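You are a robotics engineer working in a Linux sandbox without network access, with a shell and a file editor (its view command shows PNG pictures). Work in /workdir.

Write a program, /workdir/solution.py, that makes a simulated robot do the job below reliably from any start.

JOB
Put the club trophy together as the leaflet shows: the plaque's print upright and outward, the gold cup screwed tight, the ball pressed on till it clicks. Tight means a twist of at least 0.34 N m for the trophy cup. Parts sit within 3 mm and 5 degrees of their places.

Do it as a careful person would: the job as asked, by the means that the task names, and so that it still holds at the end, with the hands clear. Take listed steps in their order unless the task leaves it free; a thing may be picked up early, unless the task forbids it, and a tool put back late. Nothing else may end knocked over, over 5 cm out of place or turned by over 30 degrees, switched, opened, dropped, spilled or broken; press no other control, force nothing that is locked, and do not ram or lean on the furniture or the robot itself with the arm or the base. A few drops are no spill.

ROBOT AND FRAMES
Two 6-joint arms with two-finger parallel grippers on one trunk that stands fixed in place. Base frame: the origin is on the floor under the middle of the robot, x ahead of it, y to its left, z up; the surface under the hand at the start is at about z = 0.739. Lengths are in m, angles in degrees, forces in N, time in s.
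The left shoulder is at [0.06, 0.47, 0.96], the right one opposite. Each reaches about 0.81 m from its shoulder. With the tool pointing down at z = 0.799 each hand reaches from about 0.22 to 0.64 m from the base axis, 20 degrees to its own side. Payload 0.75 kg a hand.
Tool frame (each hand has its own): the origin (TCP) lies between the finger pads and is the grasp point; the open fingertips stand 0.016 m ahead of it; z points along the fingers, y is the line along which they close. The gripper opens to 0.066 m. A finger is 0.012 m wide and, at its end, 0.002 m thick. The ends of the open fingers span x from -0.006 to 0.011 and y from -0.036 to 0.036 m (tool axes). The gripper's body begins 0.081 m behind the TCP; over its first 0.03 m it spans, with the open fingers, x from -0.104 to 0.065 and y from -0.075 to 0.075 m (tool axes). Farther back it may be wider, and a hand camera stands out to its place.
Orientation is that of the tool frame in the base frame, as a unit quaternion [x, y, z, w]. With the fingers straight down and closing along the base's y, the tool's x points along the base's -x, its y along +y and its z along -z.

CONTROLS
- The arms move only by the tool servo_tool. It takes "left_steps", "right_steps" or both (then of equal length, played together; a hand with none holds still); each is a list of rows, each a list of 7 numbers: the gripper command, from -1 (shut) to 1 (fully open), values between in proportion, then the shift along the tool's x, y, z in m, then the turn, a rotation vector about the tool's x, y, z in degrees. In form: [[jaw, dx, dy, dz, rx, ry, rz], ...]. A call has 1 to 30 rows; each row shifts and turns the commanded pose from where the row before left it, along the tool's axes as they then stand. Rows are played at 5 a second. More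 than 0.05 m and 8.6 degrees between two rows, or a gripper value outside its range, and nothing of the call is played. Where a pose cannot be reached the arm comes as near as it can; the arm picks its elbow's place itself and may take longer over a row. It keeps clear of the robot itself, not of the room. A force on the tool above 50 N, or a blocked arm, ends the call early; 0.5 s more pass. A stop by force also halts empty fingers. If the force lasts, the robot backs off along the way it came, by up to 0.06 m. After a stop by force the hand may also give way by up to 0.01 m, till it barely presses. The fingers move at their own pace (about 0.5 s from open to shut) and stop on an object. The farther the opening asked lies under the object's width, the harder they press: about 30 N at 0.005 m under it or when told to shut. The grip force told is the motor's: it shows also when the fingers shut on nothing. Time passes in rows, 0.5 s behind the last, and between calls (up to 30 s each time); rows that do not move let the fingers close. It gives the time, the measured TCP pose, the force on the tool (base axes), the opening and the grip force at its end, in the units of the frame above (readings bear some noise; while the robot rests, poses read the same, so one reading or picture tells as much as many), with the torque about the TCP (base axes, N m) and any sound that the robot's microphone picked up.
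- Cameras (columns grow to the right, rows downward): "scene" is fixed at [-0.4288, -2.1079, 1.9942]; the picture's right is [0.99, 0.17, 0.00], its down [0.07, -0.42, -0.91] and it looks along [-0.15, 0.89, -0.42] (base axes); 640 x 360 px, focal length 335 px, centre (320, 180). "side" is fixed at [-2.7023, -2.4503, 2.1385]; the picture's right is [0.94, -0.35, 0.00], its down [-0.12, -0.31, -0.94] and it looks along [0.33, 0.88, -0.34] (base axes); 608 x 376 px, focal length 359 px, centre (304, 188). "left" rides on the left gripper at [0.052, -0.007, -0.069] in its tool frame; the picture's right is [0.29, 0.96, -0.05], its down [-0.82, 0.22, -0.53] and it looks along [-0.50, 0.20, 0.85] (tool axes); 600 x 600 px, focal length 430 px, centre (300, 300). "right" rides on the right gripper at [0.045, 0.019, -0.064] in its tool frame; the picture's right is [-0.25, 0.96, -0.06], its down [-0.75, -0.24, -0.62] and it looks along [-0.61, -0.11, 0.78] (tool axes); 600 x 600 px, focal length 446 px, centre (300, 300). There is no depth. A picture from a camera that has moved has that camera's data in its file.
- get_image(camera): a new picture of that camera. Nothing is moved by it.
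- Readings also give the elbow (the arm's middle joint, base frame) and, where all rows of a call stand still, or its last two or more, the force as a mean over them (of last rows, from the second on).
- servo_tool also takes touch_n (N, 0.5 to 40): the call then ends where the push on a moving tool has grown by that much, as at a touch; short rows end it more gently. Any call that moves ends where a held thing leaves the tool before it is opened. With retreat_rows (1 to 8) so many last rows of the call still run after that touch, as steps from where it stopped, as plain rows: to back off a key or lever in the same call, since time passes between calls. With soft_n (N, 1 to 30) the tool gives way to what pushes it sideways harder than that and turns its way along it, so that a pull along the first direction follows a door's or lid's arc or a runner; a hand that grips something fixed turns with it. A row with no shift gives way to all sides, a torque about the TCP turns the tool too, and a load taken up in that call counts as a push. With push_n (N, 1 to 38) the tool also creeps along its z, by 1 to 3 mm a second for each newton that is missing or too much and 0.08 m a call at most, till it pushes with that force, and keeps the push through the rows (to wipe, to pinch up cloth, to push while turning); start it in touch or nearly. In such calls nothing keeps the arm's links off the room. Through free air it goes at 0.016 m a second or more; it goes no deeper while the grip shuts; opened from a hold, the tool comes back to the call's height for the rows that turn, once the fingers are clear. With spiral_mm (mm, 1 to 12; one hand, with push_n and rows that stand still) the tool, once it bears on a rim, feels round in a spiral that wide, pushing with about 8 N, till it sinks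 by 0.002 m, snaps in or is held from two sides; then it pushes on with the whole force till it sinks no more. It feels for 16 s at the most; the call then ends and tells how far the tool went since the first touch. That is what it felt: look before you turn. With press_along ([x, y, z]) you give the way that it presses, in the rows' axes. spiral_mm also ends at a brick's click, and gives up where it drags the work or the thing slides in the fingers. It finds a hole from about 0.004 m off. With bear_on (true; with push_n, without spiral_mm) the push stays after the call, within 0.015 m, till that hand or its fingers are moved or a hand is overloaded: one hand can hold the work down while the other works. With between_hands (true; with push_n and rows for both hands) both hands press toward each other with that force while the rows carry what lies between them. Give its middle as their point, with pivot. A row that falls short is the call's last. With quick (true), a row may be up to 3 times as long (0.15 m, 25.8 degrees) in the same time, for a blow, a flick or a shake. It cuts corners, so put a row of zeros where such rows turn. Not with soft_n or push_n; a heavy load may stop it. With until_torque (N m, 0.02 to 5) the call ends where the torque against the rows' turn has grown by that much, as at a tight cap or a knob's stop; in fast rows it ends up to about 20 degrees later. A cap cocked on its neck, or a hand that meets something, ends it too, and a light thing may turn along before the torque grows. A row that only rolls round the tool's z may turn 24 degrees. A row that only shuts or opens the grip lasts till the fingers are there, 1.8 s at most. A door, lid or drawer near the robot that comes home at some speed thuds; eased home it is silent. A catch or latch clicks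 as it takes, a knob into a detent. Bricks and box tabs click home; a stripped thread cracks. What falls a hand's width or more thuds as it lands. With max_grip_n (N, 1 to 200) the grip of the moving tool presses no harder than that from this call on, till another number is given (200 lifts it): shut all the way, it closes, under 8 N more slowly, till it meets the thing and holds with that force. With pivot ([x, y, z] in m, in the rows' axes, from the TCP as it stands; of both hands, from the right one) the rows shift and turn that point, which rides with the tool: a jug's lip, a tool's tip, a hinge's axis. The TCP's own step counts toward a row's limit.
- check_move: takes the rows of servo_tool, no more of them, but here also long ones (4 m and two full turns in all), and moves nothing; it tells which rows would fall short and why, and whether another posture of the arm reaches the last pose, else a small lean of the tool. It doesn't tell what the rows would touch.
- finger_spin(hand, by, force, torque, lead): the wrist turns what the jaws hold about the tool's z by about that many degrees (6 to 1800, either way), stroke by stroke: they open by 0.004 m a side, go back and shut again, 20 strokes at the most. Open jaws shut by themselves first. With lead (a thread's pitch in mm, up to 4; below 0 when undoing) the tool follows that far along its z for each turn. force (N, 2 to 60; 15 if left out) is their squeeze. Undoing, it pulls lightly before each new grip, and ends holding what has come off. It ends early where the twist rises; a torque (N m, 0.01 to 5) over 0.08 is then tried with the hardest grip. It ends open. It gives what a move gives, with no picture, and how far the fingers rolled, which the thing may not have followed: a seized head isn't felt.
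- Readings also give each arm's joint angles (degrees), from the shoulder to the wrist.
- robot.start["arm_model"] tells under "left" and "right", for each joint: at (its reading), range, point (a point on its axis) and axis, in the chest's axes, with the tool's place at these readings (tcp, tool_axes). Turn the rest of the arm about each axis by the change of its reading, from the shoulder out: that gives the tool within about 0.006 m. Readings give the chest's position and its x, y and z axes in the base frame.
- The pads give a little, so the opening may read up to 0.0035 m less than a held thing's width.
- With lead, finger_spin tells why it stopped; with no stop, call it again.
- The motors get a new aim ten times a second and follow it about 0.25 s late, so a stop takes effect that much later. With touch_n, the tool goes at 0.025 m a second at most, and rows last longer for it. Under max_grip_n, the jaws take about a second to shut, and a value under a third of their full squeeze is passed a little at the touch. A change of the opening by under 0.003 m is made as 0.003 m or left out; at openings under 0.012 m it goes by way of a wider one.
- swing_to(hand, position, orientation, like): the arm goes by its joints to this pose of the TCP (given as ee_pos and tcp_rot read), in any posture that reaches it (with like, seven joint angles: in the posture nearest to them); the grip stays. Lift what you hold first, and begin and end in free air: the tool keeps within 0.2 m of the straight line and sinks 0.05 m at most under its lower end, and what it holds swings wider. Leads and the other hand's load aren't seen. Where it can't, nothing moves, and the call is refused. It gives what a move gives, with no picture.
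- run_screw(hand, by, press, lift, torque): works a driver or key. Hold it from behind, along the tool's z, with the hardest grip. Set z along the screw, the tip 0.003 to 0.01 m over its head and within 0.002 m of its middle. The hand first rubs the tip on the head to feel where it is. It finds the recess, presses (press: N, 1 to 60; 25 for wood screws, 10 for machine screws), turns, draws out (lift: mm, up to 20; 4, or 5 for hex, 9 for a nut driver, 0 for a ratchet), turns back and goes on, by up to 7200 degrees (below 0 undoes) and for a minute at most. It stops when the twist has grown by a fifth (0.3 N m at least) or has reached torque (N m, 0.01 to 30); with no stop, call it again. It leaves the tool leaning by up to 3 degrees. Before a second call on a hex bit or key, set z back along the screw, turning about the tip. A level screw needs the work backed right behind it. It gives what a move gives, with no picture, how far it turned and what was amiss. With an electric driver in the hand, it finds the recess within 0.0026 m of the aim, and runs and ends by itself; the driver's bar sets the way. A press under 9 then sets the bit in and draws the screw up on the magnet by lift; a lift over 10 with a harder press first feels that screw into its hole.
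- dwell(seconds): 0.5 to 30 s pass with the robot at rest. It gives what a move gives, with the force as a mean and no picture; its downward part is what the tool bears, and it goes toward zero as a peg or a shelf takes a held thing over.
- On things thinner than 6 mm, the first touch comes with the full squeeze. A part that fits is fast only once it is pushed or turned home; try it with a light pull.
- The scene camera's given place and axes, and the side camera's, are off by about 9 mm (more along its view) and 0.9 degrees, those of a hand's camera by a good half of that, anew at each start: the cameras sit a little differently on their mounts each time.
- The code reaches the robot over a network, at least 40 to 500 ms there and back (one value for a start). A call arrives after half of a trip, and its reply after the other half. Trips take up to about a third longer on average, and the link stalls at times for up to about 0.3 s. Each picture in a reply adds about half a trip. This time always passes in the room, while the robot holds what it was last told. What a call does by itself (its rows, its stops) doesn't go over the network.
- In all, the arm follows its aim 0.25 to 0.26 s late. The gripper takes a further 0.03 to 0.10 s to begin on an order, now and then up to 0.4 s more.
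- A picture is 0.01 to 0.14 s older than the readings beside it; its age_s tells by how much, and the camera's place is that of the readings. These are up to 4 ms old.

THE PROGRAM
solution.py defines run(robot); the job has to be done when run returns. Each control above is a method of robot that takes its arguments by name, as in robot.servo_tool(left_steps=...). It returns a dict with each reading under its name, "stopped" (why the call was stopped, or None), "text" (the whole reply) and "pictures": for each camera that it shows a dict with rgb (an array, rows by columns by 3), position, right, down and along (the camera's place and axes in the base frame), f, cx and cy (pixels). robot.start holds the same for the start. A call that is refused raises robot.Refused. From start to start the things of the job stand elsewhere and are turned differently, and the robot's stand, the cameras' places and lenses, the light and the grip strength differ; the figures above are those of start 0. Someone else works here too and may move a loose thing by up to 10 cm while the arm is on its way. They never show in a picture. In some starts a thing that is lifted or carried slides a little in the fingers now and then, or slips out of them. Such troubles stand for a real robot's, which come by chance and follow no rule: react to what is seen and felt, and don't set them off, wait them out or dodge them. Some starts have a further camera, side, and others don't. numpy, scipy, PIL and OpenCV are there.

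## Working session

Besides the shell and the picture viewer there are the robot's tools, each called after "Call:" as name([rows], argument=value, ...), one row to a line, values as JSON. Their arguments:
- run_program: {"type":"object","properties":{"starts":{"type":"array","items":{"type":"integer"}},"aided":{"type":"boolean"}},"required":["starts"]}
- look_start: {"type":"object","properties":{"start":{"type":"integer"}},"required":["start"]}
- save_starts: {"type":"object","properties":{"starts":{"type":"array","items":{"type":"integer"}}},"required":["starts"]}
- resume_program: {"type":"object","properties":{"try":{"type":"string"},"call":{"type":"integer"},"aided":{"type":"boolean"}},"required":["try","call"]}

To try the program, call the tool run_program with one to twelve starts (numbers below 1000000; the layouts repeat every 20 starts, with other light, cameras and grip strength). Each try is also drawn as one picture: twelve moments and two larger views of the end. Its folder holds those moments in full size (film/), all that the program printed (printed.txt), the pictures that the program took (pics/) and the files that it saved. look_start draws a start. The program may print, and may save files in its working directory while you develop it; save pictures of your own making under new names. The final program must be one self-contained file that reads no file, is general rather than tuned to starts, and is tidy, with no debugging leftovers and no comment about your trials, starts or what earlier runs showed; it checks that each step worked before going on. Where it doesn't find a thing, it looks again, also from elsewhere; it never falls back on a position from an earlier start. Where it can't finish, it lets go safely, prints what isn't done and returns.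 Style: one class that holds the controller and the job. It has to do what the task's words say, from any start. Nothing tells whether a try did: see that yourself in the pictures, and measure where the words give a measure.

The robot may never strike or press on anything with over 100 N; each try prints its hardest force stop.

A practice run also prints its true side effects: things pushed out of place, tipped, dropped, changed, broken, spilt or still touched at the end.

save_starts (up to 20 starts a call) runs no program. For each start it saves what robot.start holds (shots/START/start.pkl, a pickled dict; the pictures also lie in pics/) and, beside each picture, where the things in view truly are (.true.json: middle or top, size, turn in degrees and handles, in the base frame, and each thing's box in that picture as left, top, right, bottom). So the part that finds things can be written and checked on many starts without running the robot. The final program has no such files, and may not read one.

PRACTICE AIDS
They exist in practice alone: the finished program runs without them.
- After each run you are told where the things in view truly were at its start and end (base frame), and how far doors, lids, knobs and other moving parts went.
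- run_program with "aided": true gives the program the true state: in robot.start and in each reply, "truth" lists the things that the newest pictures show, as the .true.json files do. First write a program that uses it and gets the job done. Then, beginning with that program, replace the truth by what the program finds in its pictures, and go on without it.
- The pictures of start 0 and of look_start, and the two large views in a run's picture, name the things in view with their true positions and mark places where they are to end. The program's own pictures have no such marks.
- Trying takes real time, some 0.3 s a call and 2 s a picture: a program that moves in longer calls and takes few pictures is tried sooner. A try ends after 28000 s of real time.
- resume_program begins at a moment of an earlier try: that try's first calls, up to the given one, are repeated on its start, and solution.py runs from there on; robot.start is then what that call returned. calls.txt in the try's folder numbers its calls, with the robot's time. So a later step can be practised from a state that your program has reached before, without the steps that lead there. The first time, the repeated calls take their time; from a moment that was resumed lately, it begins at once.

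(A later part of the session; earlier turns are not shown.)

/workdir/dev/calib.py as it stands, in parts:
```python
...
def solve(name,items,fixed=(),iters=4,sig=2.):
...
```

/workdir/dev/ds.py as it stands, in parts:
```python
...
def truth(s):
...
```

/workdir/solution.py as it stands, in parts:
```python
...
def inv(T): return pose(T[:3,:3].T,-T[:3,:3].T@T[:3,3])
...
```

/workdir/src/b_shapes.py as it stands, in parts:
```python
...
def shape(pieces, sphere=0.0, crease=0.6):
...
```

```bash
cd /workdir && cat dev/pm.py && cat dev/params.json && cat dev/ds.py && cat dev/calib.py
```

```text
# parametric models for calibration
import json,os
for f in ('a_geom','b_shapes','d_vision'): exec(open(f'/workdir/src/{f}.py').read())
P0=dict(
base=dict(D=57.6,H=38.7,ry=-14.3,ch=45.4,cr0=11.,cr1=9.7,rr=3.05,rh=122.7,sx=37.3,sz=67.1,st=21.,sr=7.6,si=6.5,sb=5.,sd=1.5,yl=28.5,yr=46.3,hx=44.1,hd=9.9,hz=38.7,lx=36.1,h0=3.,ix=40.6,i1=8.5,i0=1.8,le=6.5),
column=dict(h=60.,c=1.,ro=14.,ri=12.3,d=1.6,b0=52.,b1=56.,b2=4.,b3=8.),
disc=dict(h=12.,c=1.,ro=5.4,ri=3.7,d=1.6),
cup=dict(h=60.,ro=5.8,ri=4.2,d=1.6,fr=17.,fh=3.,sr=6.6,s0=13.,s1=22.,r1=14.,r2=20.3,r3=23.8,r4=25.3),
ball=dict(pr=3.9,L=28.3,c=1.),
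plaque=dict(t=2.,h=50.,m=3.),
cue=dict(L=170.,r0=4.8,r1=4.5,r2=3.2,z1=60.,z2=63.,z3=162.,z4=167.),
stand=dict(x=25.,y=24.,h=5.,y2=13.,y1=2.6,h2=19.),
rack=dict(x=75.,y=20.,h=28.,r=5.5,d=55.),
finger=dict(x0=-5.5,x1=5.,z0=15.,z1=15.,t0=1.,t1=1.,g=0.,X0=-11.,X1=15.,T0=13.,T1=13.,G0=0.,G1=0.,o0=0.,o1=0.,O0=0.,O1=0.),
)
if os.path.exists('/workdir/dev/params.json'):
    for k,v in json.load(open('/workdir/dev/params.json')).items(): P0[k].update({a:b for a,b in v.items() if a in P0[k]})
def build(name,p,gap=66.):
    p=Record(**p)
    if name=='base':
        at=shift(0,p.ry,0)
        L=[box((-65,65),(-p.D,p.D),(0,p.H),foot=0.4,spots=[('stone',(x,y,p.H),EZ) for x in(-55,-25,25,55) for y in (-48,-15,15)]),
           lathe([(p.cr0,p.H),(p.cr1,p.ch)],[(0,1.5),(1,1.5)],frame=at,spots=[('mirror',7,p.ch,0,1)]),
           lathe([(p.rr,p.ch),(p.rr,p.rh-1),(p.rr-1,p.rh)],[(2,1)],frame=at)]
        for g,y in((-1,p.yl),(1,p.yr)):
            L.append(lathe([(p.sr,-27),(p.sr,0)],[(1,2)],[(p.sb,-p.sd,-.7,.7)],[('gold',p.sr,-12,1,0),('mirror',6.5,0,0,1)],pose(rot_y(-g*p.st*DEG),(g*p.sx,y,p.sz)),2))
            L.append(box(sorted((g*p.lx,g*p.hx)),(-p.D-p.hd,-p.D-p.i1),(p.h0,p.hz),spots=[('gold',(g*40,-p.D-p.hd,z),-EY) for z in (12,30)]))
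            L.append(box(sorted((g*p.ix,g*p.hx)),(-p.D-p.hd+.4,-p.D),(p.h0,p.hz),spots=[('mirror',(g*42.5,-p.D-5,p.hz),EZ)]))
        L.append(box((-p.ix-1,p.ix+1),(-p.D-p.hd,-p.D),(p.h0,p.le),weight=.7))
        return shape(L)
    if name=='column':
        return shape([lathe([(20,p.c),(20,p.b2),(20,p.b3),(20,p.b0),(20,p.b1),(20,p.h-p.c),(20-p.c,p.h)],[(0,.4),(1,1),(2,1.5),(3,1.5),(4,1.5),(5,1)],[(p.ri,p.h-p.d,-.7,.7),(p.ro,p.h,0,1)],
            [('blue',20,20,1,0),('blue',20,42,1,0),('blue',16.5,60,0,1),('dark',7,58,0,1)])])
    if name=='disc':
        return shape([lathe([(27,p.c),(27,p.h-p.c),(27-p.c,p.h)],[(0,.4),(1,1)],[(p.ri,p.h-p.d,-.7,.7),(p.ro,p.h,0,1)],[('pale',12,12,0,1),('pale',22,12,0,1),('dark',1,10.5,0,1)])])
    if name=='cup':
        return shape([lathe([(p.sr,p.s1),(p.r1,26),(p.r2,33),(p.r3,42),(p.r4,51),(26,p.h)],[(5,1)],[(p.ri,p.h-p.d,-.7,.7),(p.ro,p.h,0,1)],[('mirror',12,60,0,1),('mirror',22,60,0,1),('gold',24,44,1,-.2)]),
            lathe([(p.sr,p.s0),(p.sr,p.s1)]),lathe([(p.fr,0),(p.fr,p.fh),(p.sr,p.s0)],[(0,1),(1,.7)],spots=[('gold',13,7,.7,.7)])])
    if name=='ball':
        return shape([globe(17,'red'),lathe([(p.pr-p.c,-p.L),(p.pr,-p.L+p.c),(p.pr,-16.6)],[(0,2),(2,1)],spots=[('mirror',p.pr,-20,1,0),('mirror',p.pr,-25,1,0),('mirror',1.5,-p.L,0,-1)],weight=3)],17)
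    if name=='plaque':
        c=[(-40+p.m,-p.t,p.m),(40-p.m,-p.t,p.m),(40-p.m,-p.t,p.h-p.m),(-40+p.m,-p.t,p.h-p.m)]
        return shape([box((-40,40),(-p.t,p.t),(0,p.h),spots=[('mirror',(x,-2,z),-EY) for x in(-32,-22,22,32) for z in(8,28,40)]+[('dark',(x,0,50),EZ) for x in (-30,-10,10,30)])])
    if name=='cue':
        r=lambda z:np.interp(z,[0,p.z1,p.L],[p.r0,p.r1,p.r2])
        return shape([lathe([(r(z),z) for z in (0,p.z1,p.z2,p.z3,p.z4,p.L)],[(0,2),(1,3),(2,1),(3,2),(4,2),(5,3)],spots=[('dark',4.6,40,1,0),('dark',4.6,52,1,0),('wood',4,85,1,0),('wood',3.6,130,1,0),('blue',1,170,0,1)])])
    if name=='stand':
        return shape([box((-p.x,p.x),(-p.y,p.y),(0,p.h),foot=.5,spots=[('wood',(x,y,p.h),EZ) for x in(-18,0,18) for y in(-19,19)])]+[box((-p.x,p.x),sorted((g*p.y1,g*p.y2)),(p.h,p.h2),foot=.3,spots=[('wood',(x,g*8,p.h2),EZ) for x in(-18,0,18)]) for g in(-1,1)])
    if name=='rack':
        return shape([box((-p.x,p.x),(-p.y,p.y),(0,p.h),foot=.5,spots=[('wood',(x,y,p.h),EZ) for x in(-68,-28,28,68) for y in(-13,13)],lines=[lathe([(p.r,0),(p.r,1)],holes=[(p.r,p.h,0,1)],frame=shift(x)).edges for x in(-p.d,0,p.d)])])
    if name=='finger':
        Z=-15
        return shape([block([[[(p.X0,g*(gap/2+p.G0),Z),(p.x0,g*(gap/2+p.g),p.z0)],[(p.X0+p.O0,g*(gap/2+p.T0),Z),(p.x0+p.o0,g*(gap/2+p.t0),p.z0)]],
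                             [[(p.X1,g*(gap/2+p.G1),Z),(p.x1,g*(gap/2+p.g),p.z1)],[(p.X1+p.O1,g*(gap/2+p.T1),Z),(p.x1+p.o1,g*(gap/2+p.t1),p.z1)]]],foot=0,spots=[('dark',(x,g*gap/2,z),-g*EY) for x,z in((0,10),(0,3),(8,-8))]) for g in(-1,1)],crease=0)
def overlay(view,form,fit,size=480,pad=12):
    px,_,_=imaged(view,fit.samples,fit.pose);c=(px.min(0)+px.max(0))/2;r=(px.max(0)-px.min(0)).max()/2+pad;k=size/2/r
    M=np.array([[-k,0,size/2+k*c[0]],[0,-k,size/2+k*c[1]]]);im=cv2.warpAffine(view.rgb,M,(size,size),flags=cv2.INTER_CUBIC)
    for q,s in zip(px@M[:,:2].T+M[:,2],fit.supports): cv2.circle(im,tuple(np.round(q*8).astype(int)),8,(0,255,0) if s>.4 else (255,0,255),-1,cv2.LINE_AA,3)
    cv2.putText(im,'%.2f '%fit.support+' '.join('%s%.1f'%(a[:2],b) for a,b in fit.colours.items()),(3,14),0,.45,(255,255,0))
    return im
def sheet(ims,cols,out):
    while len(ims)%cols: ims=ims+[0*ims[0]]
    cv2.imwrite(out,np.vstack([np.hstack(ims[i:i+cols]) for i in range(0,len(ims),cols)])[...,::-1])
{"column": {"h": 61.12842482917654, "c": 0.64732142045354, "ro": 14.462544178737305, "ri": 13.255648889482025, "d": 2.3609536862074236, "b0": 52.042834328428945, "b1": 56.598153401173725, "b2": 3.4264748394631668, "b3": 7.909556885057927}, "disc": {"h": 12.755676657955435, "c": 1.4539697133480278, "ro": 4.953729595380032, "ri": 3.3682480203108787, "d": 1.756108568169685}, "plaque": {"t": 1.9828365454990489, "h": 49.98932274104792, "m": 3.0}, "cue": {"L": 170.0, "r0": 4.625442269283142, "r1": 4.651174127327971, "r2": 2.8480306447391146, "z1": 71.45904593076372, "z2": 71.47141480866668, "z3": 161.91170896209576, "z4": 168.06137691586508}, "stand": {"x": 24.6805048379596, "y": 24.441246396642377, "h": 4.1728556027160595, "y2": 13.299994109917987, "y1": 2.6631458190533683, "h2": 17.414833768197827},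 "base": {"D": 57.97920312812847, "H": 39.56719850951613, "ry": -14.166094153462444, "ch": 46.91603910884681, "cr0": 12.27753011618081, "cr1": 10.757953885514187, "rr": 2.881496286907077, "rh": 123.62022785566676, "sx": 36.8742392205757, "sz": 67.96254046563924, "st": 21.700483485185178, "sr": 8.395161983891072, "si": 6.5, "sb": 5.318821366971107, "sd": 1.4280866925139284, "yl": 28.245621422643175, "yr": 46.40373226080296, "hx": 45.029801207699286, "hd": 9.512147206570914, "hz": 39.401774940563534, "lx": 36.997743880133896, "h0": 1.8832115032657888, "ix": 41.13054546276722, "i1": 9.40741932137252, "i0": 1.8, "le": 2.7282581019638648}, "rack": {"x": 84.84656863853895, "y": 22.452048211776564, "h": 27.651117880332208, "r": 4.698366258767485, "d": 60.30489107457154}, "cup": {"h": 60.365735554875165, "ro": 5.687665123955364, "ri": 4.3103981042233865, "d": 1.6188077649057622, "fr": 17.894217503683752, "fh": 3.5845132900593515, "sr": 7.105052507222519, "s0": 12.825369371159004, "s1": 23.080469874855172, "r1": 12.720505524075598, "r2": 20.82691201248785, "r3": 24.363393328518633, "r4": 25.21846651604112}, "ball": {"pr": 3.8498092425763977, "L": 27.877482001112693, "c": 1.0943688892198882}, "finger": {"x0": -2.9903143077414835, "x1": 7.075142191953431, "z0": 16.23227121102675, "z1": 16.26784132850686, "t0": 1.0, "t1": 1.8154426100359333, "g": 0.13362980284632145, "X0": -14.042604615417673, "X1": 14.740633014682498, "T0": 13.0, "T1": 15.455357816737813, "G0": 3.161005516382657, "G1": 3.563497601508535, "o0": 0.0, "o1": -0.09115276458337736, "O0": 0.0, "O1": -1.3910160875510538}}import pickle,glob,json,numpy as np,sys
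sys.path.insert(0,'/workdir/dev')
from kin import *
def truth(s):
    T={}
    for c in ('scene','left','right'):
        n=0
        for t in json.load(open(f'/workdir/shots/{s}/pics/000_{c}.true.json'))['things']:
            k=t['name'].split()[-1]
            if k=='cue': k='cue%d'%n;n+=1
            if k=='finial':k='ball'
            T.setdefault(k,t)
    return T
def load(s): return pickle.load(open(f'/workdir/runs/005_start{s}/data.pkl','rb'))
def proj(P,C,X):
    Y=(np.atleast_2d(X)-C[:3,3])@C[:3,:3];return Y[:,:2]/Y[:,2:]*P['f']+300
import sys,time;sys.path.insert(0,'/workdir/dev')
import ds,pickle
from pm import *
np.set_printoptions(precision=2,suppress=True,linewidth=200)
def world(T):
    s=np.mean([T['base']['size'][0]/.13,T['cue0']['size'][2]/.17]);tz=T['base']['foot_top_z'][0];W={}
    for k,t in T.items(): W[k]=pose(rot_z(t['yaw']*DEG),(*t['centre'][:2],t['foot_top_z'][0]))
    W['base']=W['base']@shift(0,.005*s)
    W['stand']=W['plaque']@shift(z=-.005*s);W['rack']=W['cue1']@shift(z=-.005*s)
    if 'ball' in T: W['ball'][2,3]=tz+.017*s
    return s,W
def cov(p,a): return np.diag([p*p]*3+[(a*DEG)**2]*3)
def solve(name,items,fixed=(),iters=4,sig=2.):
    p=P0[name];keys=[k for k in p if k not in fixed]
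    for it in range(iters):
        cache={}
        def forms(gap):
            if gap not in cache: cache[gap]=(build(name,p,gap),[build(name,{**p,k:p[k]+1e-4},gap) for k in keys])
            return cache[gap]
        H=np.eye(len(keys))/sig**2;b=np.zeros(len(keys));sup=[]
        for I in items:
            F,Fs=forms(getattr(I,'gap',66.))
            f=refine(I.view,F,I.fit.pose,I.prior,I.prec,I.screens,(3,2,1.5) if it<iters//2 else (1.5,1,.8))
            if f is None: continue
            I.fit=f;sup.append(f.support)
            if f.support<.3: continue
            _,_,J=imaged(I.view,f.samples,f.pose);eye=inv(f.pose)[:3,3];X=outline(F,eye)[0][f.samples.index]
            A=np.array([(((outline(G,eye)[0][f.samples.index]-X)/1e-4)@f.pose[:3,:3].T*J[:,:3]).sum(1) for G in Fs]).T
            w=f.supports*f.samples.weights*min(f.samples.spacing/10,1)/.4**2;r=f.misses
            K=np.linalg.inv(J.T@(J*w[:,None])+I.prec);B=A.T@(J*w[:,None])
            H+=A.T@(A*w[:,None])-B@K@B.T;b+=A.T@(w*r)-B@K@(J.T@(w*r)-I.prec@offset(f.pose,I.prior))
        d=np.linalg.solve(H,b)
        for k,v in zip(keys,d): p[k]+=float(v)
    print(name,len(items),'support',np.percentile(sup,[10,50,90]),{k:round(p[k],2) for k in p},'sd',np.sqrt(np.linalg.inv(H).diagonal()))
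    allp=json.load(open('/workdir/dev/params.json')) if os.path.exists('/workdir/dev/params.json') else {}
    allp[name]=p;json.dump(allp,open('/workdir/dev/params.json','w'))
if __name__=='__main__':
  for name in sys.argv[1:]:
    items=[];forms={k:build(k,P0[k]) for k in P0};t0=time.time()
    for st in (0,1,2,3,6,14):
        s,W=world(ds.truth(st))
        for d in ds.load(st):
            tag={'stand':'plaque','rack':'cue','ball':'finial'}.get(name,name)
            if not d['tag'].endswith(tag): continue
            v=prepare(d['pic']);C=inv(ds.cam(d['pic']))
            v.free=cv2.dilate(cv2.morphologyEx((v.rgb.max(2)<42).astype(np.uint8),cv2.MORPH_OPEN,np.ones((5,5))),np.ones((5,5)))==0;v.free[:230]=True
            rel={k:C@T for k,T in W.items() if k.rstrip('01') in forms}
            for T in rel.values(): T[:3,3]/=s
            for k in rel:
                if k.rstrip('01')!=name: continue
                pr=rel[k];cv=cov(.012,3);scr=[]
                if name=='ball':
                    fs=[locate(v,forms[name],pose(rot_between(EZ,a),pr[:3,3]),cov(.012,20),tries=4) for a in directions(14)];f=max([f for f in fs if f],key=merit);pr=f.pose;cv=cov(.012,20)
                else:
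                    mate={'plaque':'stand','stand':'plaque','cue':'rack'}.get(name)
                    f=locate(v,forms[name],pr,cv)
                    if f and mate:
                        scr=[(forms[mate],f.pose@inv(pr)@rel[mate])];f=refine(v,forms[name],f.pose,pr,np.linalg.inv(cv),scr)
                if f: items.append(Record(view=v,fit=f,prior=pr,prec=np.linalg.inv(cv),screens=scr,st=st,d=d))
    print(time.time()-t0)
    solve(name,items,fixed={'cue':['L'],'plaque':['m']}.get(name,()),iters=8)
    items.sort(key=lambda I:I.fit.support)
    sheet([overlay(I.view,forms[name],I.fit) for I in [items[int(i)] for i in np.linspace(0,len(items)-1,4)]],4,f'/tmp/c_{name}.png')
```

```bash
cd /workdir && ls runs runs/002_start0/pics | head -80; cat solution.py; cat dev/mont.py; cat shots/0/pics/000_scene.true.json | head -c 3000
```

```text
runs:
002_start0
004_start0
004_start1
005_start0
005_start1
005_start14
005_start2
005_start3
005_start6
006_start10
006_start7
007_start0
007_start13
007_start7
008_start0
008_start7

runs/002_start0/pics:
000_left.json
000_left.png
000_right.json
000_right.png
000_scene.json
000_scene.png
000_side.json
000_side.png
002_left.json
002_left.png
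004_left.json
004_left.png
007_left.json
007_left.png
011_left.json
011_left.png
013_left.json
013_left.png
015_left.json
015_left.png
019_left.json
019_left.png
021_right.json
021_right.png
023_right.json
023_right.png
025_right.json
025_right.png
028_right.json
028_right.png
030_right.json
030_right.png
import numpy as np
from scipy.spatial.transform import Rotation as Rot
def pose(R=np.eye(3),p=(0,0,0)):
    T=np.eye(4);T[:3,:3]=R;T[:3,3]=p;return T
def rot(v): return Rot.from_rotvec(v).as_matrix()
def inv(T): return pose(T[:3,:3].T,-T[:3,:3].T@T[:3,3])
J=[0,1,3,4,5,6]
def fk_model(m,q,chest):
    T=np.eye(4)
    for j in J:
        R=rot(np.array(m['axis'][j])/np.linalg.norm(m['axis'][j])*np.radians(q[j]-m['at'][j]));p=np.array(m['point'][j])
        T=T@pose(R,p-R@p)
    T=T@pose(np.array(m['tool_axes']).T,m['tcp']);T[:3,3]+=chest
    return T
def tool(r,h): return pose(Rot.from_quat(r[h+'_tcp_rot']).as_matrix(),r[h+'_ee_pos'])
def cam(P): return pose(Rot.from_matrix(np.c_[P['right'],P['down'],P['along']]).as_matrix(),P['position'])
def diff(A,B):
    return np.r_[(A[:3,3]-B[:3,3])*1000,np.degrees(Rot.from_matrix(A[:3,:3]@B[:3,:3].T).as_rotvec())]
def Rz(a): c,s=np.cos(a),np.sin(a); return np.array([[c,-s,0],[s,c,0],[0,0,1.]])
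def Ry(a): c,s=np.cos(a),np.sin(a); return np.array([[c,0,s],[0,1.,0],[-s,0,c]])
def Rx(a): c,s=np.cos(a),np.sin(a); return np.array([[1.,0,0],[0,c,-s],[0,s,c]])
SG={'left':-1,'right':1}
def sh(h): return np.array([0.06,-0.47*SG[h],0.96])
LO=np.radians([-175,-104,2,-175,-105,-175]);HI=np.radians([175,70,178,175,126,175])
def fk(h,q):
    s=SG[h];A=Rz(s*q[0])@Ry(q[1]);B=A@Ry(q[2]);R=B@Rz(s*q[3])@Ry(q[4])@Rz(s*q[5])
    return pose(R,sh(h)+A@[0.06,0,0.3]+0.3*B[:,2]+0.1998*R[:,2])
def ik(h,T):
    s=SG[h];w=T[:3,3]-0.1998*T[:3,2]-sh(h);hd=np.arctan2(w[1],w[0]);r=np.hypot(w[0],w[1]);d=np.hypot(r,w[2])
    L1=np.hypot(.06,.3);L2=.3;o=np.arctan2(.06,.3)
    c=(d*d-L1*L1-L2*L2)/(2*L1*L2)
    if abs(c)>1: return None
    e=np.arccos(c);q1=np.arctan2(r,w[2])-np.arctan2(L2*np.sin(e),L1+L2*c)-o;q2=e+o
    W=(Rz(hd)@Ry(q1+q2)).T@T[:3,:3]
    q=np.array([s*hd,q1,q2,s*np.arctan2(W[1,2],W[0,2]),np.arccos(np.clip(W[2,2],-1,1)),s*np.arctan2(W[2,1],-W[2,0])])
    return q if (q>LO).all() and (q<HI).all() else None
def rows(Ts,T0,jaw):
    out=[]
    for T in Ts:
        D=inv(T0)@T;T0=T
        out.append([jaw,*map(float,D[:3,3]),*map(float,np.degrees(Rot.from_matrix(D[:3,:3]).as_rotvec()))])
    return out
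import pickle
def run(robot):
    s=robot.start;C={h:tool(s,h) for h in SG};Q={h:ik(h,C[h]) for h in SG};log=[]
    def go(qs,tag):
        a={};n=max(int(np.abs(qs[h]-Q[h]).max()/0.05)+1 for h in SG)
        for h in SG:
            pass
            Ts=[fk(h,Q[h]+(qs[h]-Q[h])*i/n) for i in range(1,n+1)];a[h+'_steps']=rows(Ts,C[h],1);C[h]=Ts[-1];Q[h]=qs[h]
        r=robot.servo_tool(**a);log.append((tag,dict(Q),{k:v for k,v in r.items() if k not in('truth','pictures')}))
    D=np.diag([-1.,1,-1])
    go({h:ik(h,pose(D,[.3,-.2*SG[h],1.05])) for h in SG},'a')
    go({'left':ik('left',pose(D,[.28,-.0,.99])),'right':ik('right',pose(D,[.36,-.35,1.0]))},'a')
    for j in range(6):
        st=np.radians(0.3 if j==1 else 0.15)
        for sg,n in((1,8),(-1,16),(1,16)):
            for i in range(n): go({h:Q[h]+np.eye(6)[j]*st*sg for h in SG},j)
    rng=np.random.default_rng(0);q0=dict(Q)
    for i in range(50):
        d=np.radians(rng.uniform(-1,1,6)*[3,3,3,8,8,8]+[0,-3,0,0,0,0])
        go({h:q0[h]+d for h in SG},'r');go(dict(Q),'z')
    pickle.dump(log,open('log.pkl','wb'))
import sys,numpy as np
from PIL import Image,ImageDraw
# mont.py out cols size rot files...
out,cols,size,rot=sys.argv[1],int(sys.argv[2]),int(sys.argv[3]),int(sys.argv[4])
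fs=sys.argv[5:]
rows=(len(fs)+cols-1)//cols
M=Image.new('RGB',(cols*size,rows*size))
for i,f in enumerate(fs):
    im=Image.open(f).convert('RGB').rotate(rot).resize((size,size),Image.LANCZOS)
    ImageDraw.Draw(im).text((4,4),'/'.join(f.split('/')[-3:]).replace('pics/',''),fill=(255,255,0))
    M.paste(im,(i%cols*size,i//cols*size))
M.save(out)
{"time_s": 0.0, "things": [{"name": "trophy base", "centre": [0.543, 0.0, 0.798], "size": [0.126, 0.121, 0.119], "yaw": -161.0, "tilt": 0, "foot_top_z": [0.739, 0.858], "box": [505, 212, 535, 234]}, {"name": "model cue", "centre": [0.555, -0.18, 0.826], "size": [0.01, 0.01, 0.164], "yaw": -86.0, "tilt": 0, "foot_top_z": [0.744, 0.908], "box": [531, 221, 538, 241]}, {"name": "model cue", "centre": [0.559, -0.233, 0.826], "size": [0.01, 0.01, 0.164], "yaw": -86.0, "tilt": 0, "foot_top_z": [0.744, 0.908], "box": [535, 225, 543, 246]}, {"name": "trophy column", "centre": [0.395, 0.108, 0.768], "size": [0.039, 0.039, 0.058], "yaw": 140.0, "tilt": 0, "foot_top_z": [0.739, 0.797], "box": [488, 209, 495, 219]}, {"name": "marble disc", "centre": [0.466, 0.137, 0.745], "size": [0.052, 0.052, 0.012], "yaw": 81.0, "tilt": 0, "foot_top_z": [0.739, 0.75], "box": [496, 213, 505, 218]}, {"name": "plaque", "centre": [0.427, -0.211, 0.768], "size": [0.077, 0.004, 0.048], "yaw": -86.0, "tilt": 0, "foot_top_z": [0.744, 0.792], "box": [508, 234, 515, 248]}, {"name": "trophy cup", "centre": [0.538, 0.235, 0.768], "size": [0.05, 0.05, 0.058], "yaw": 8.0, "tilt": 0, "foot_top_z": [0.739, 0.797], "box": [504, 202, 512, 211]}, {"name": "ball finial", "centre": [0.424, -0.089, 0.753], "size": [0.032, 0.033, 0.043], "yaw": 99.0, "tilt": 66, "foot_top_z": [0.729, 0.776]}]}
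```

View /workdir/start0/pics/000_right.png

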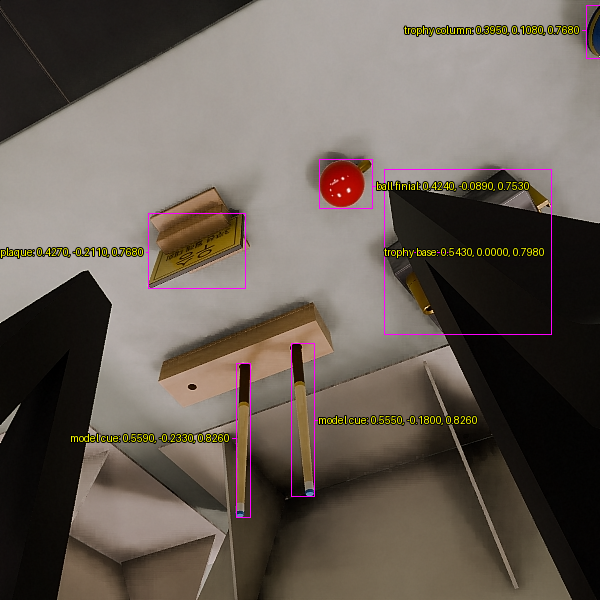

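View /workdir/start0/pics/000_left.png

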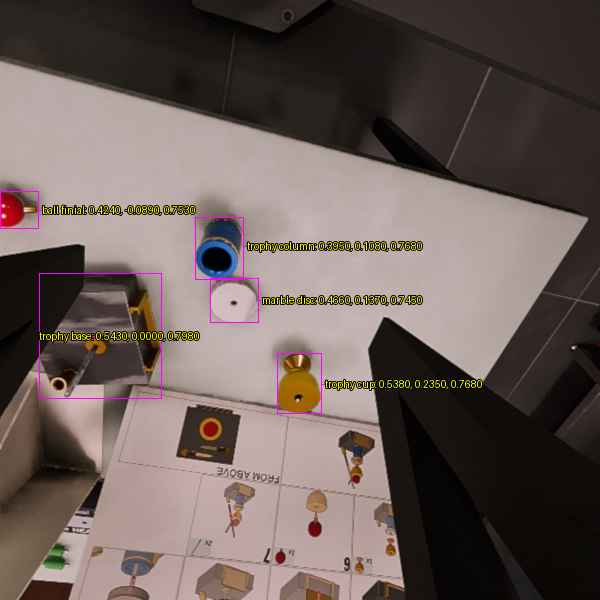

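```bash
cd /workdir && python dev/mont.py /tmp/m.png 3 600 180 runs/002_start0/pics/{002_left,007_left,013_left,019_left,023_right,030_right}.png && python - <<'E'
import sys;sys.path.insert(0,'dev')
import ds,numpy as np
for s in range(20):
    T=ds.truth(s)
    b=T['base']
    f=lambda k:('%.2f,%5.2f'%tuple(T[k]['centre'][:2]) if k in T else '   -     ')
    dl=np.hypot(b['centre'][0]-.06,b['centre'][1]-.47);dr=np.hypot(b['centre'][0]-.06,b['centre'][1]+.47)
    print('%2d s%.2f base'%(s,b['size'][0]/.13),f('base'),'%4d'%b['yaw'],'L%.2f R%.2f'%(dl,dr),'| col',f('column'),'disc',f('disc'),'cup',f('cup'),'| plq',f('plaque'),'cue',f('cue0'),f('cue1'),'ball',f('ball'),T.get('ball',{}).get('tilt'))
E
```

```text
 0 s0.97 base 0.54, 0.00 -161 L0.67 R0.67 | col 0.40, 0.11 disc 0.47, 0.14 cup 0.54, 0.23 | plq 0.43,-0.21 cue 0.56,-0.18 0.56,-0.23 ball 0.42,-0.09 66
 1 s1.07 base 0.36,-0.20 -112 L0.73 R0.40 | col 0.39, 0.24 disc 0.36, 0.14 cup 0.40, 0.00 | plq 0.30,-0.34 cue 0.43,-0.33 0.43,-0.38 ball 0.41,-0.50 123
 2 s1.08 base 0.46, 0.03  176 L0.59 R0.64 | col 0.32, 0.04 disc 0.48, 0.22 cup 0.33, 0.30 | plq 0.38,-0.17 cue 0.51,-0.13 0.51,-0.18 ball 0.32,-0.10 123
 3 s0.99 base 0.35, 0.09   13 L0.48 R0.63 | col 0.31,-0.19 disc 0.26, 0.18 cup 0.33,-0.05 | plq 0.28,-0.29 cue 0.41,-0.26 0.41,-0.31 ball 0.33,-0.40 123
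 4 s0.98 base 0.45,-0.04  -68 L0.64 R0.58 | col 0.37, 0.11 disc 0.28,-0.01 cup 0.45, 0.21 | plq 0.34,-0.22 cue 0.47,-0.19 0.47,-0.24 ball 0.27,-0.12 66
 5 s1.07 base 0.38, 0.10  -37 L0.49 R0.66 | col 0.26,-0.02 disc 0.32, 0.33 cup 0.26, 0.20 | plq 0.30,-0.14 cue 0.42,-0.10 0.43,-0.15 ball 0.24,-0.17 123
 6 s1.04 base 0.36,-0.01   13 L0.57 R0.55 | col 0.36, 0.29 disc 0.23, 0.09 cup 0.25, 0.20 | plq 0.27,-0.20 cue 0.40,-0.18 0.39,-0.24 ball 0.22,-0.16 123
 7 s1.02 base 0.43, 0.02  -90 L0.59 R0.61 | col 0.41, 0.19 disc 0.34, 0.19 cup 0.41, 0.35 | plq 0.42,-0.24 cue 0.55,-0.21 0.55,-0.27 ball 0.49,-0.27 123
 8 s0.97 base 0.40,-0.07 -113 L0.64 R0.52 | col 0.46, 0.09 disc 0.41, 0.19 cup 0.57, 0.06 | plq 0.39,-0.27 cue 0.52,-0.26 0.52,-0.31 ball 0.33,-0.27 66
 9 s1.05 base 0.37,-0.09 -107 L0.64 R0.49 | col 0.38, 0.10 disc 0.25,-0.03 cup 0.40, 0.26 | plq 0.26,-0.27 cue 0.39,-0.25 0.38,-0.31 ball 0.34,-0.20 123
10 s1.01 base 0.48,-0.04  123 L0.66 R0.60 | col 0.57, 0.14 disc 0.37, 0.19 cup 0.47, 0.20 | plq 0.37,-0.28 cue 0.50,-0.27 0.49,-0.32 ball 0.48,-0.47 123
11 s1.00 base 0.30, 0.06   -7 L0.48 R0.58 | col 0.32, 0.19 disc 0.40, 0.15 cup 0.37,-0.18 | plq 0.26,-0.25 cue 0.36,-0.26 0.36,-0.31 ball 0.31,-0.41 66
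12 s0.99 base 0.41,-0.02  157 L0.60 R0.57 | col 0.52, 0.16 disc 0.38, 0.24 cup 0.44, 0.14 | plq 0.37,-0.28 cue 0.50,-0.26 0.50,-0.31 ball 0.32,-0.30 66
13 s0.95 base 0.47, 0.05 -109 L0.59 R0.66 | col 0.36, 0.15 disc 0.45, 0.38 cup 0.46, 0.16 | plq 0.37,-0.17 cue 0.50,-0.16 0.50,-0.21 ball 0.31,-0.19 66
14 s0.97 base 0.36,-0.02   15 L0.58 R0.54 | col 0.24, 0.31 disc 0.42, 0.23 cup 0.41, 0.10 | plq 0.29,-0.28 cue 0.42,-0.26 0.42,-0.31 ball 0.38,-0.29 123
15 s1.05 base 0.28,-0.08  166 L0.59 R0.44 | col 0.35, 0.19 disc 0.35, 0.29 cup 0.33, 0.04 | plq 0.25,-0.26 cue 0.39,-0.24 0.38,-0.30 ball 0.27,-0.32 123
16 s1.01 base 0.47, 0.06    9 L0.58 R0.67 | col 0.33, 0.10 disc 0.32, 0.34 cup 0.33, 0.19 | plq 0.39,-0.19 cue 0.52,-0.17 0.52,-0.22 ball 0.57,-0.31 66
17 s0.96 base 0.47, 0.07  -72 L0.58 R0.68 | col 0.48, 0.27 disc 0.34, 0.23 cup 0.33, 0.09 | plq 0.40,-0.12 cue 0.53,-0.08 0.53,-0.13 ball 0.47,-0.10 66
18 s1.03 base 0.42,-0.04 -107 L0.62 R0.56 | col 0.43, 0.13 disc    -      cup 0.33, 0.38 | plq 0.33,-0.19 cue 0.46,-0.15 0.47,-0.21 ball 0.27,-0.17 66
19 s1.05 base 0.31, 0.01  166 L0.53 R0.54 | col 0.41, 0.33 disc 0.38, 0.16 cup 0.26, 0.38 | plq 0.29,-0.17 cue 0.42,-0.13 0.43,-0.19 ball 0.47,-0.07 123
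```

View /tmp/m.png

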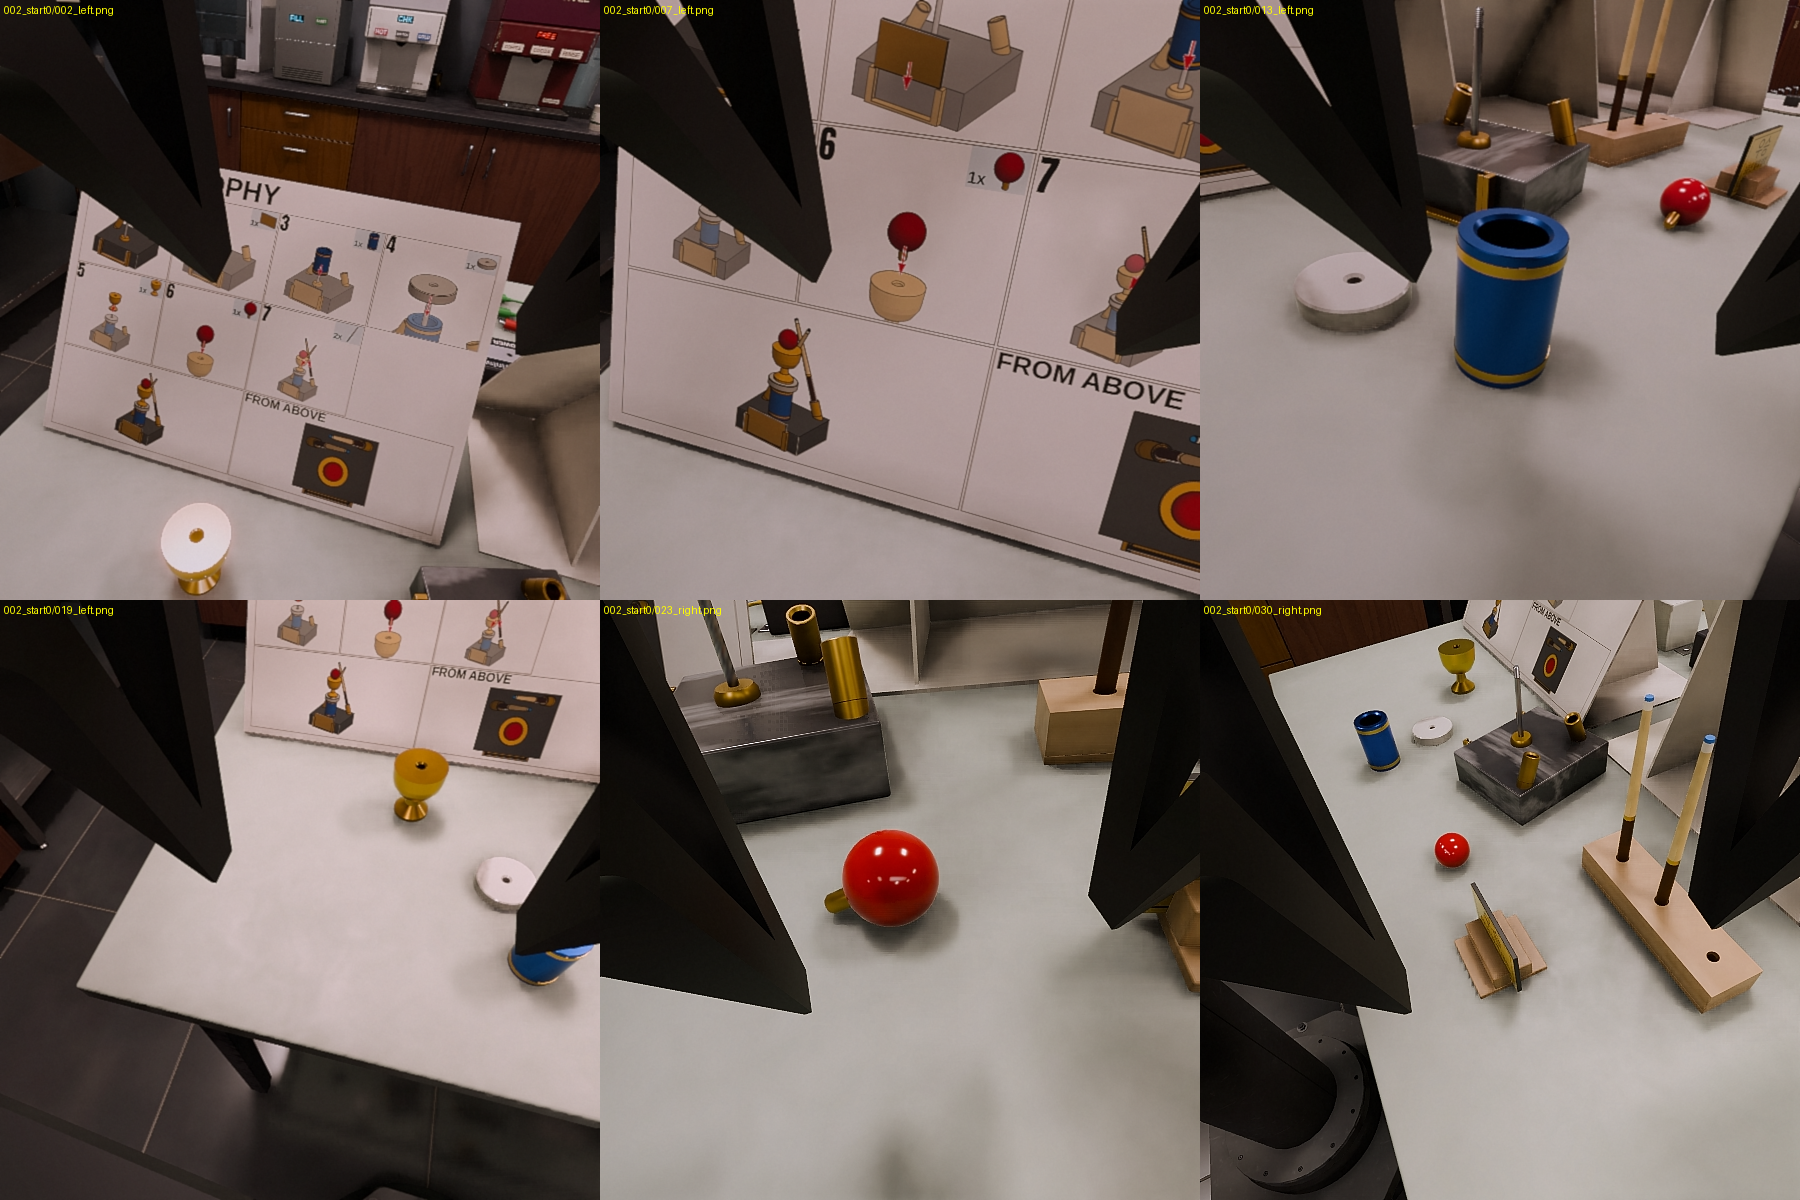

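```bash
cd /workdir && mkdir -p old && cp src/*.py old/ && sed -i "s#/workdir/src/#/workdir/old/#" dev/pm.py && cat runs/006_start7/printed.txt | tail -20 | cut -c1-300; cat runs/006_start7/calls.txt | tail -8 | cut -c1-200
cat > src/a_geom.py <<'E'
import copy
import itertools
from types import SimpleNamespace as Record

import cv2
import numpy as np
from numpy.linalg import inv, norm
from scipy.spatial import ConvexHull
from scipy.spatial.distance import cdist
from scipy.spatial.transform import Rotation

MM = 1e-3
DEG = np.pi / 180
EX, EY, EZ = np.eye(3)


# ---------------------------------------------------------------- poses
# A pose is a 4 x 4 matrix. Most of these functions also take and give stacks of poses.

def pose(R=np.eye(3), p=(0, 0, 0)):
    T = np.zeros(np.broadcast_shapes(np.shape(R)[:-2], np.shape(p)[:-1]) + (4, 4))
    T[..., :3, :3], T[..., :3, 3], T[..., 3, 3] = R, p, 1
    return T


def shift(x=0.0, y=0.0, z=0.0):
    return pose(p=np.stack(np.broadcast_arrays(x, y, z), -1))


def turn(axis, a):
    i, j = (axis + 1) % 3, (axis + 2) % 3
    T = np.zeros(np.shape(a) + (4, 4)) + np.eye(4)
    T[..., i, i], T[..., i, j], T[..., j, i], T[..., j, j] = np.cos(a), -np.sin(a), np.sin(a), np.cos(a)
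    return T


def about_x(degrees):
    return turn(0, np.radians(degrees))


def about_y(degrees):
    return turn(1, np.radians(degrees))


def about_z(degrees):
    return turn(2, np.radians(degrees))


def scaled(T, factor):
    return pose(T[..., :3, :3], T[..., :3, 3] * factor)


def apply(T, points):
    moved = np.asarray(points) @ np.swapaxes(T[..., :3, :3], -1, -2)
    return moved + (T[..., :3, 3] if np.ndim(points) == 1 else T[..., None, :3, 3])


def unit(v):
    return v / (norm(v, axis=-1, keepdims=True) + 1e-12)


def ramp(x, zero, one):
    return np.clip((x - zero) / (one - zero), 0, 1)


def rot(vector):
    return cv2.Rodrigues(np.array(vector, float))[0]


def rot_between(a, b):
    """The smallest rotation that takes the unit vector a to b."""
    axis = np.cross(a, b)
    return rot(unit(axis) * np.arctan2(norm(axis), a @ b))


def angle(a, b):
    return np.arccos(np.clip(unit(a) @ unit(b), -1, 1))


def nudged(T, step):
    """T shifted by step[:3] and turned about its own origin by step[3:], in its parent's axes. Vectors just add."""
    return T + step if T.ndim == 1 else pose(rot(step[3:]) @ T[:3, :3], T[:3, 3] + step[:3])


def offset(A, B):
    """The step that nudges B to A."""
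    if A.ndim == 1:
        return A - B
    return np.concatenate([A[:3, 3] - B[:3, 3], cv2.Rodrigues(A[:3, :3] @ B[:3, :3].T)[0][:, 0]])


def spread(mm, degrees):
    """The covariance of a pose, from one or three deviations for its place and for its turn."""
    return np.diag(np.r_[np.ones(3) * mm * MM, np.ones(3) * degrees * DEG] ** 2)
E
cat > src/e_arm.py <<'E'
# ---------------------------------------------------------------- the arms

HANDS = ("left", "right")
OTHER = dict(left="right", right="left")
SENSE = dict(left=-1, right=1)
SHOULDER = dict(left=shift(0.06, 0.47, 0.96), right=shift(0.06, -0.47, 0.96))
UPPER_ARM, FOREARM, WRIST = shift(0.06, 0, 0.3), shift(z=0.3), shift(z=0.1998)
LOWEST = np.radians([-170, -98, 20, -172, 8, -172])
HIGHEST = np.radians([170, 69, 172, 172, 124, 172])
FULL_GAP = 0.066


def links(hand, q):
    """The poses of the forearm and of the tool at the joint angles q."""
    s = SENSE[hand]
    forearm = SHOULDER[hand] @ turn(2, s * q[..., 0]) @ turn(1, q[..., 1]) @ UPPER_ARM @ turn(1, q[..., 2])
    return forearm, forearm @ FOREARM @ turn(2, s * q[..., 3]) @ turn(1, q[..., 4]) @ turn(2, s * q[..., 5]) @ WRIST


def forward(hand, q):
    return links(hand, q)[1]


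def inverse(hand, T):
    """The joint angles for a tool pose; NaN where the arm is too short."""
    s = SENSE[hand]
    x, y, z = np.moveaxis((inv(SHOULDER[hand]) @ T @ inv(WRIST))[..., :3, 3], -1, 0)
    upper, fore, crank = norm(UPPER_ARM[:3, 3]), FOREARM[2, 3], np.arctan2(UPPER_ARM[0, 3], UPPER_ARM[2, 3])
    cos = (x * x + y * y + z * z - upper ** 2 - fore ** 2) / (2 * upper * fore)
    bend = np.arccos(np.where(np.abs(cos) <= 1, cos, np.nan))
    heading = np.arctan2(y, x)
    lean = np.arctan2(np.hypot(x, y), z) - np.arctan2(fore * np.sin(bend), upper + fore * cos)
    W = turn(1, -lean - bend) @ turn(2, -heading) @ T
    return np.stack([s * heading, lean - crank, bend + crank, s * np.arctan2(W[..., 1, 2], W[..., 0, 2]),
                     np.arccos(np.clip(W[..., 2, 2], -1, 1)), s * np.arctan2(W[..., 2, 1], -W[..., 2, 0])], -1)


def derivative(function, q):
    here = function(q)
    return np.array([offset(function(q + step), here) for step in 1e-4 * np.eye(6)]).T / 1e-4


def read_joints(hand, reply):
    """The joint angles of a reply, sharpened by its finer reading of the tool's pose."""
    q = np.radians(np.delete(reply[hand + "_joint angles"], 2))
    read = pose(Rotation.from_quat(reply[hand + "_tcp_rot"]).as_matrix(), reply[hand + "_ee_pos"])
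    J = derivative(lambda angles: forward(hand, angles), q)
    return q + J.T @ np.linalg.solve(J @ J.T + np.diag([0.004] * 3 + [1] * 3), offset(read, forward(hand, q)))


def camera_pose(picture):
    axes = np.c_[picture["right"], picture["down"], picture["along"]]
    return pose(Rotation.from_matrix(axes).as_matrix(), picture["position"])
E
cat > /tmp/t.py <<'E'
import pickle,os
def run(robot):
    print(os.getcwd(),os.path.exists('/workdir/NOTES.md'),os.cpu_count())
    log=[];views=[];C={};Q={};last=[robot.start]
    def swing(h,q,tag):
        T=forward(h,q);r=robot.swing_to(hand=h,position=T[:3,3].tolist(),orientation=Rotation.from_matrix(T[:3,:3]).as_quat().tolist(),like=np.insert(np.degrees(q),2,0).tolist())
        C[h]=T;Q[h]=q;log.append((tag,h,q,read_joints(h,r),r['t']));last[0]=r
    def rows(h,qs):
        out=[];c=C[h]
        for T in forward(h,qs):
            d=offset(inv(c)@T,np.eye(4));d[3:]=Rotation.from_matrix((inv(c)@T)[:3,:3]).as_rotvec();c=T;out.append([1,*d[:3].tolist(),*np.degrees(d[3:]).tolist()])
        return out,c
    def go(h,q,tag,n=None,still=0):
        n=n or int(norm(q-Q[h])/0.065)+1
        qs=np.linspace(Q[h],q,n+1)[1:];qs=np.vstack([qs]+[q]*still)
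        for i in range(0,len(qs),30):
            R,C[h]=rows(h,qs[i:i+30]);r=robot.servo_tool(**{h+'_steps':R})
        Q[h]=q;log.append((tag,h,q,read_joints(h,r),r['t']));last[0]=r
        if r['stopped']: print(r['text'])
    D=about_y(180)
    for h in HANDS: swing(h,inverse(h,shift(.3,-.25*SENSE[h],1.08)@D),'a')
    print(last[0]['text']);print([k for k in last[0]])
    h='right';q0=inverse(h,shift(.42,-.1,1.05)@D);go(h,q0,'a')
    qs=np.array([q0+np.radians([0,0.2*k,-1.5*k,0,k,0]) for k in range(1,31)]);print(np.degrees(qs[[0,-1],2]));print(robot.check_move(right_steps=rows(h,qs)[0])['text'][:900])
    q0=inverse(h,shift(.33,-.04,1.0)@D);go(h,q0,'a')
    for mode in ('swing','servo','servo5'):
      for j in (0,2,4):
        for sg,n in((1,8),(-1,10)):
            for i in range(n):
                q=Q[h]+np.eye(6)[j]*.15*DEG*sg
                if mode=='swing': swing(h,q,(mode,j))
                else: go(h,q,(mode,j),*((1,0) if mode=='servo' else (4,2)))
    rng=np.random.default_rng(0)
    for i in range(40):
        a=rng.uniform(0,55)*DEG;r=rng.uniform(.25,.52)
        q=inverse(h,shift(.06+r*np.cos(a),-.47+r*np.sin(a),rng.uniform(1.05,1.12))@about_x(rng.uniform(-30,30))@about_y(rng.uniform(-30,10))@about_z(rng.uniform(-40,40))@D)
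        if ((q>LOWEST)&(q<HIGHEST)).all(): go(h,q,'r');go(h,q+np.sign(q-log[-2][2])*1.5*DEG,'s',5)
    pickle.dump(log,open('log.pkl','wb'))
E
cat src/a_geom.py src/e_arm.py /tmp/t.py > solution.py
```

```text
above [-0.7  5.6  1.8  0.5  0.2  0.5] [-2.7, 4.5, 0.2] 0.066 0.1 None [0.432, 0.017, 0.796] -90.0 0 None
at [ 2.9 -1.   7.7 -0.3 -0.5  0.1] [0.8, -0.2, 2.5] 0.066 0.1 None [0.432, 0.017, 0.796] -90.0 0 None
shut [ 2.  -1.6  7.  -0.1 -0.7 -0.1] [1.2, -2.4, 3.1] 0.0059 32.6 None [0.432, 0.018, 0.796] -90.0 0 None
lift [ 1.7 -1.1 -1.1  0.1 -0.7 -0.1] [1.9, -2.0, 2.7] 0.0059 32.5 None [0.432, 0.018, 0.796] -90.0 0 None
lift [ 0.4  0.4 -9.4  0.5 -0.1 -0.3] [3.3, -5.8, 0.2] 0.0059 33.0 None [0.43, 0.02, 0.796] -90.0 0 None
lift [ -1.4   2.9 -17.4   1.3   0.6  -0.2] [3.6, -3.2, -3.2] 0.0059 33.5 None [0.428, 0.022, 0.796] -91.0 0 None
lift [ -3.6   5.2 -25.3   2.2   1.2  -0.3] [2.2, -3.7, -7.9] 0.0059 32.6 None [0.426, 0.025, 0.796] -91.0 0 None
pull [  2.9   7.7 -24.9   2.7   1.    0.2] [6.5, -7.1, -8.0] 0.0056 32.8 None [0.372, 0.028, 0.796] -91.0 0 None
turn [ -3.6   9.3 -18.1   2.3   1.4   0.1] [-3.8, 9.1, -13.3] 0.0056 33.0 None [0.361, 0.03, 0.8] -68.0 4 None
down [ 1.6  0.1  9.4  0.  -0.8  0.1] [-4.5, 5.9, 7.1] 0.0059 32.5 None [0.368, 0.022, 0.796] -66.0 0 None
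open [ 1.2  0.   4.2  0.  -0.5  0.2] [-2.0, 2.4, 2.2] 0.066 0.1 None [0.368, 0.022, 0.796] -66.0 0 None
up [ -0.2   3.5 -20.3   2.2   0.8   0.1] [0.2, 0.1, -3.6] 0.066 0.0 None [0.368, 0.022, 0.796] -66.0 0 None
17 16.5 s servo_tool
18 16.7 s get_image
19 18.9 s servo_tool
20 19.0 s get_image
21 20.6 s servo_tool
22 20.8 s get_image
23 22.6 s servo_tool
24 22.7 s get_image
```

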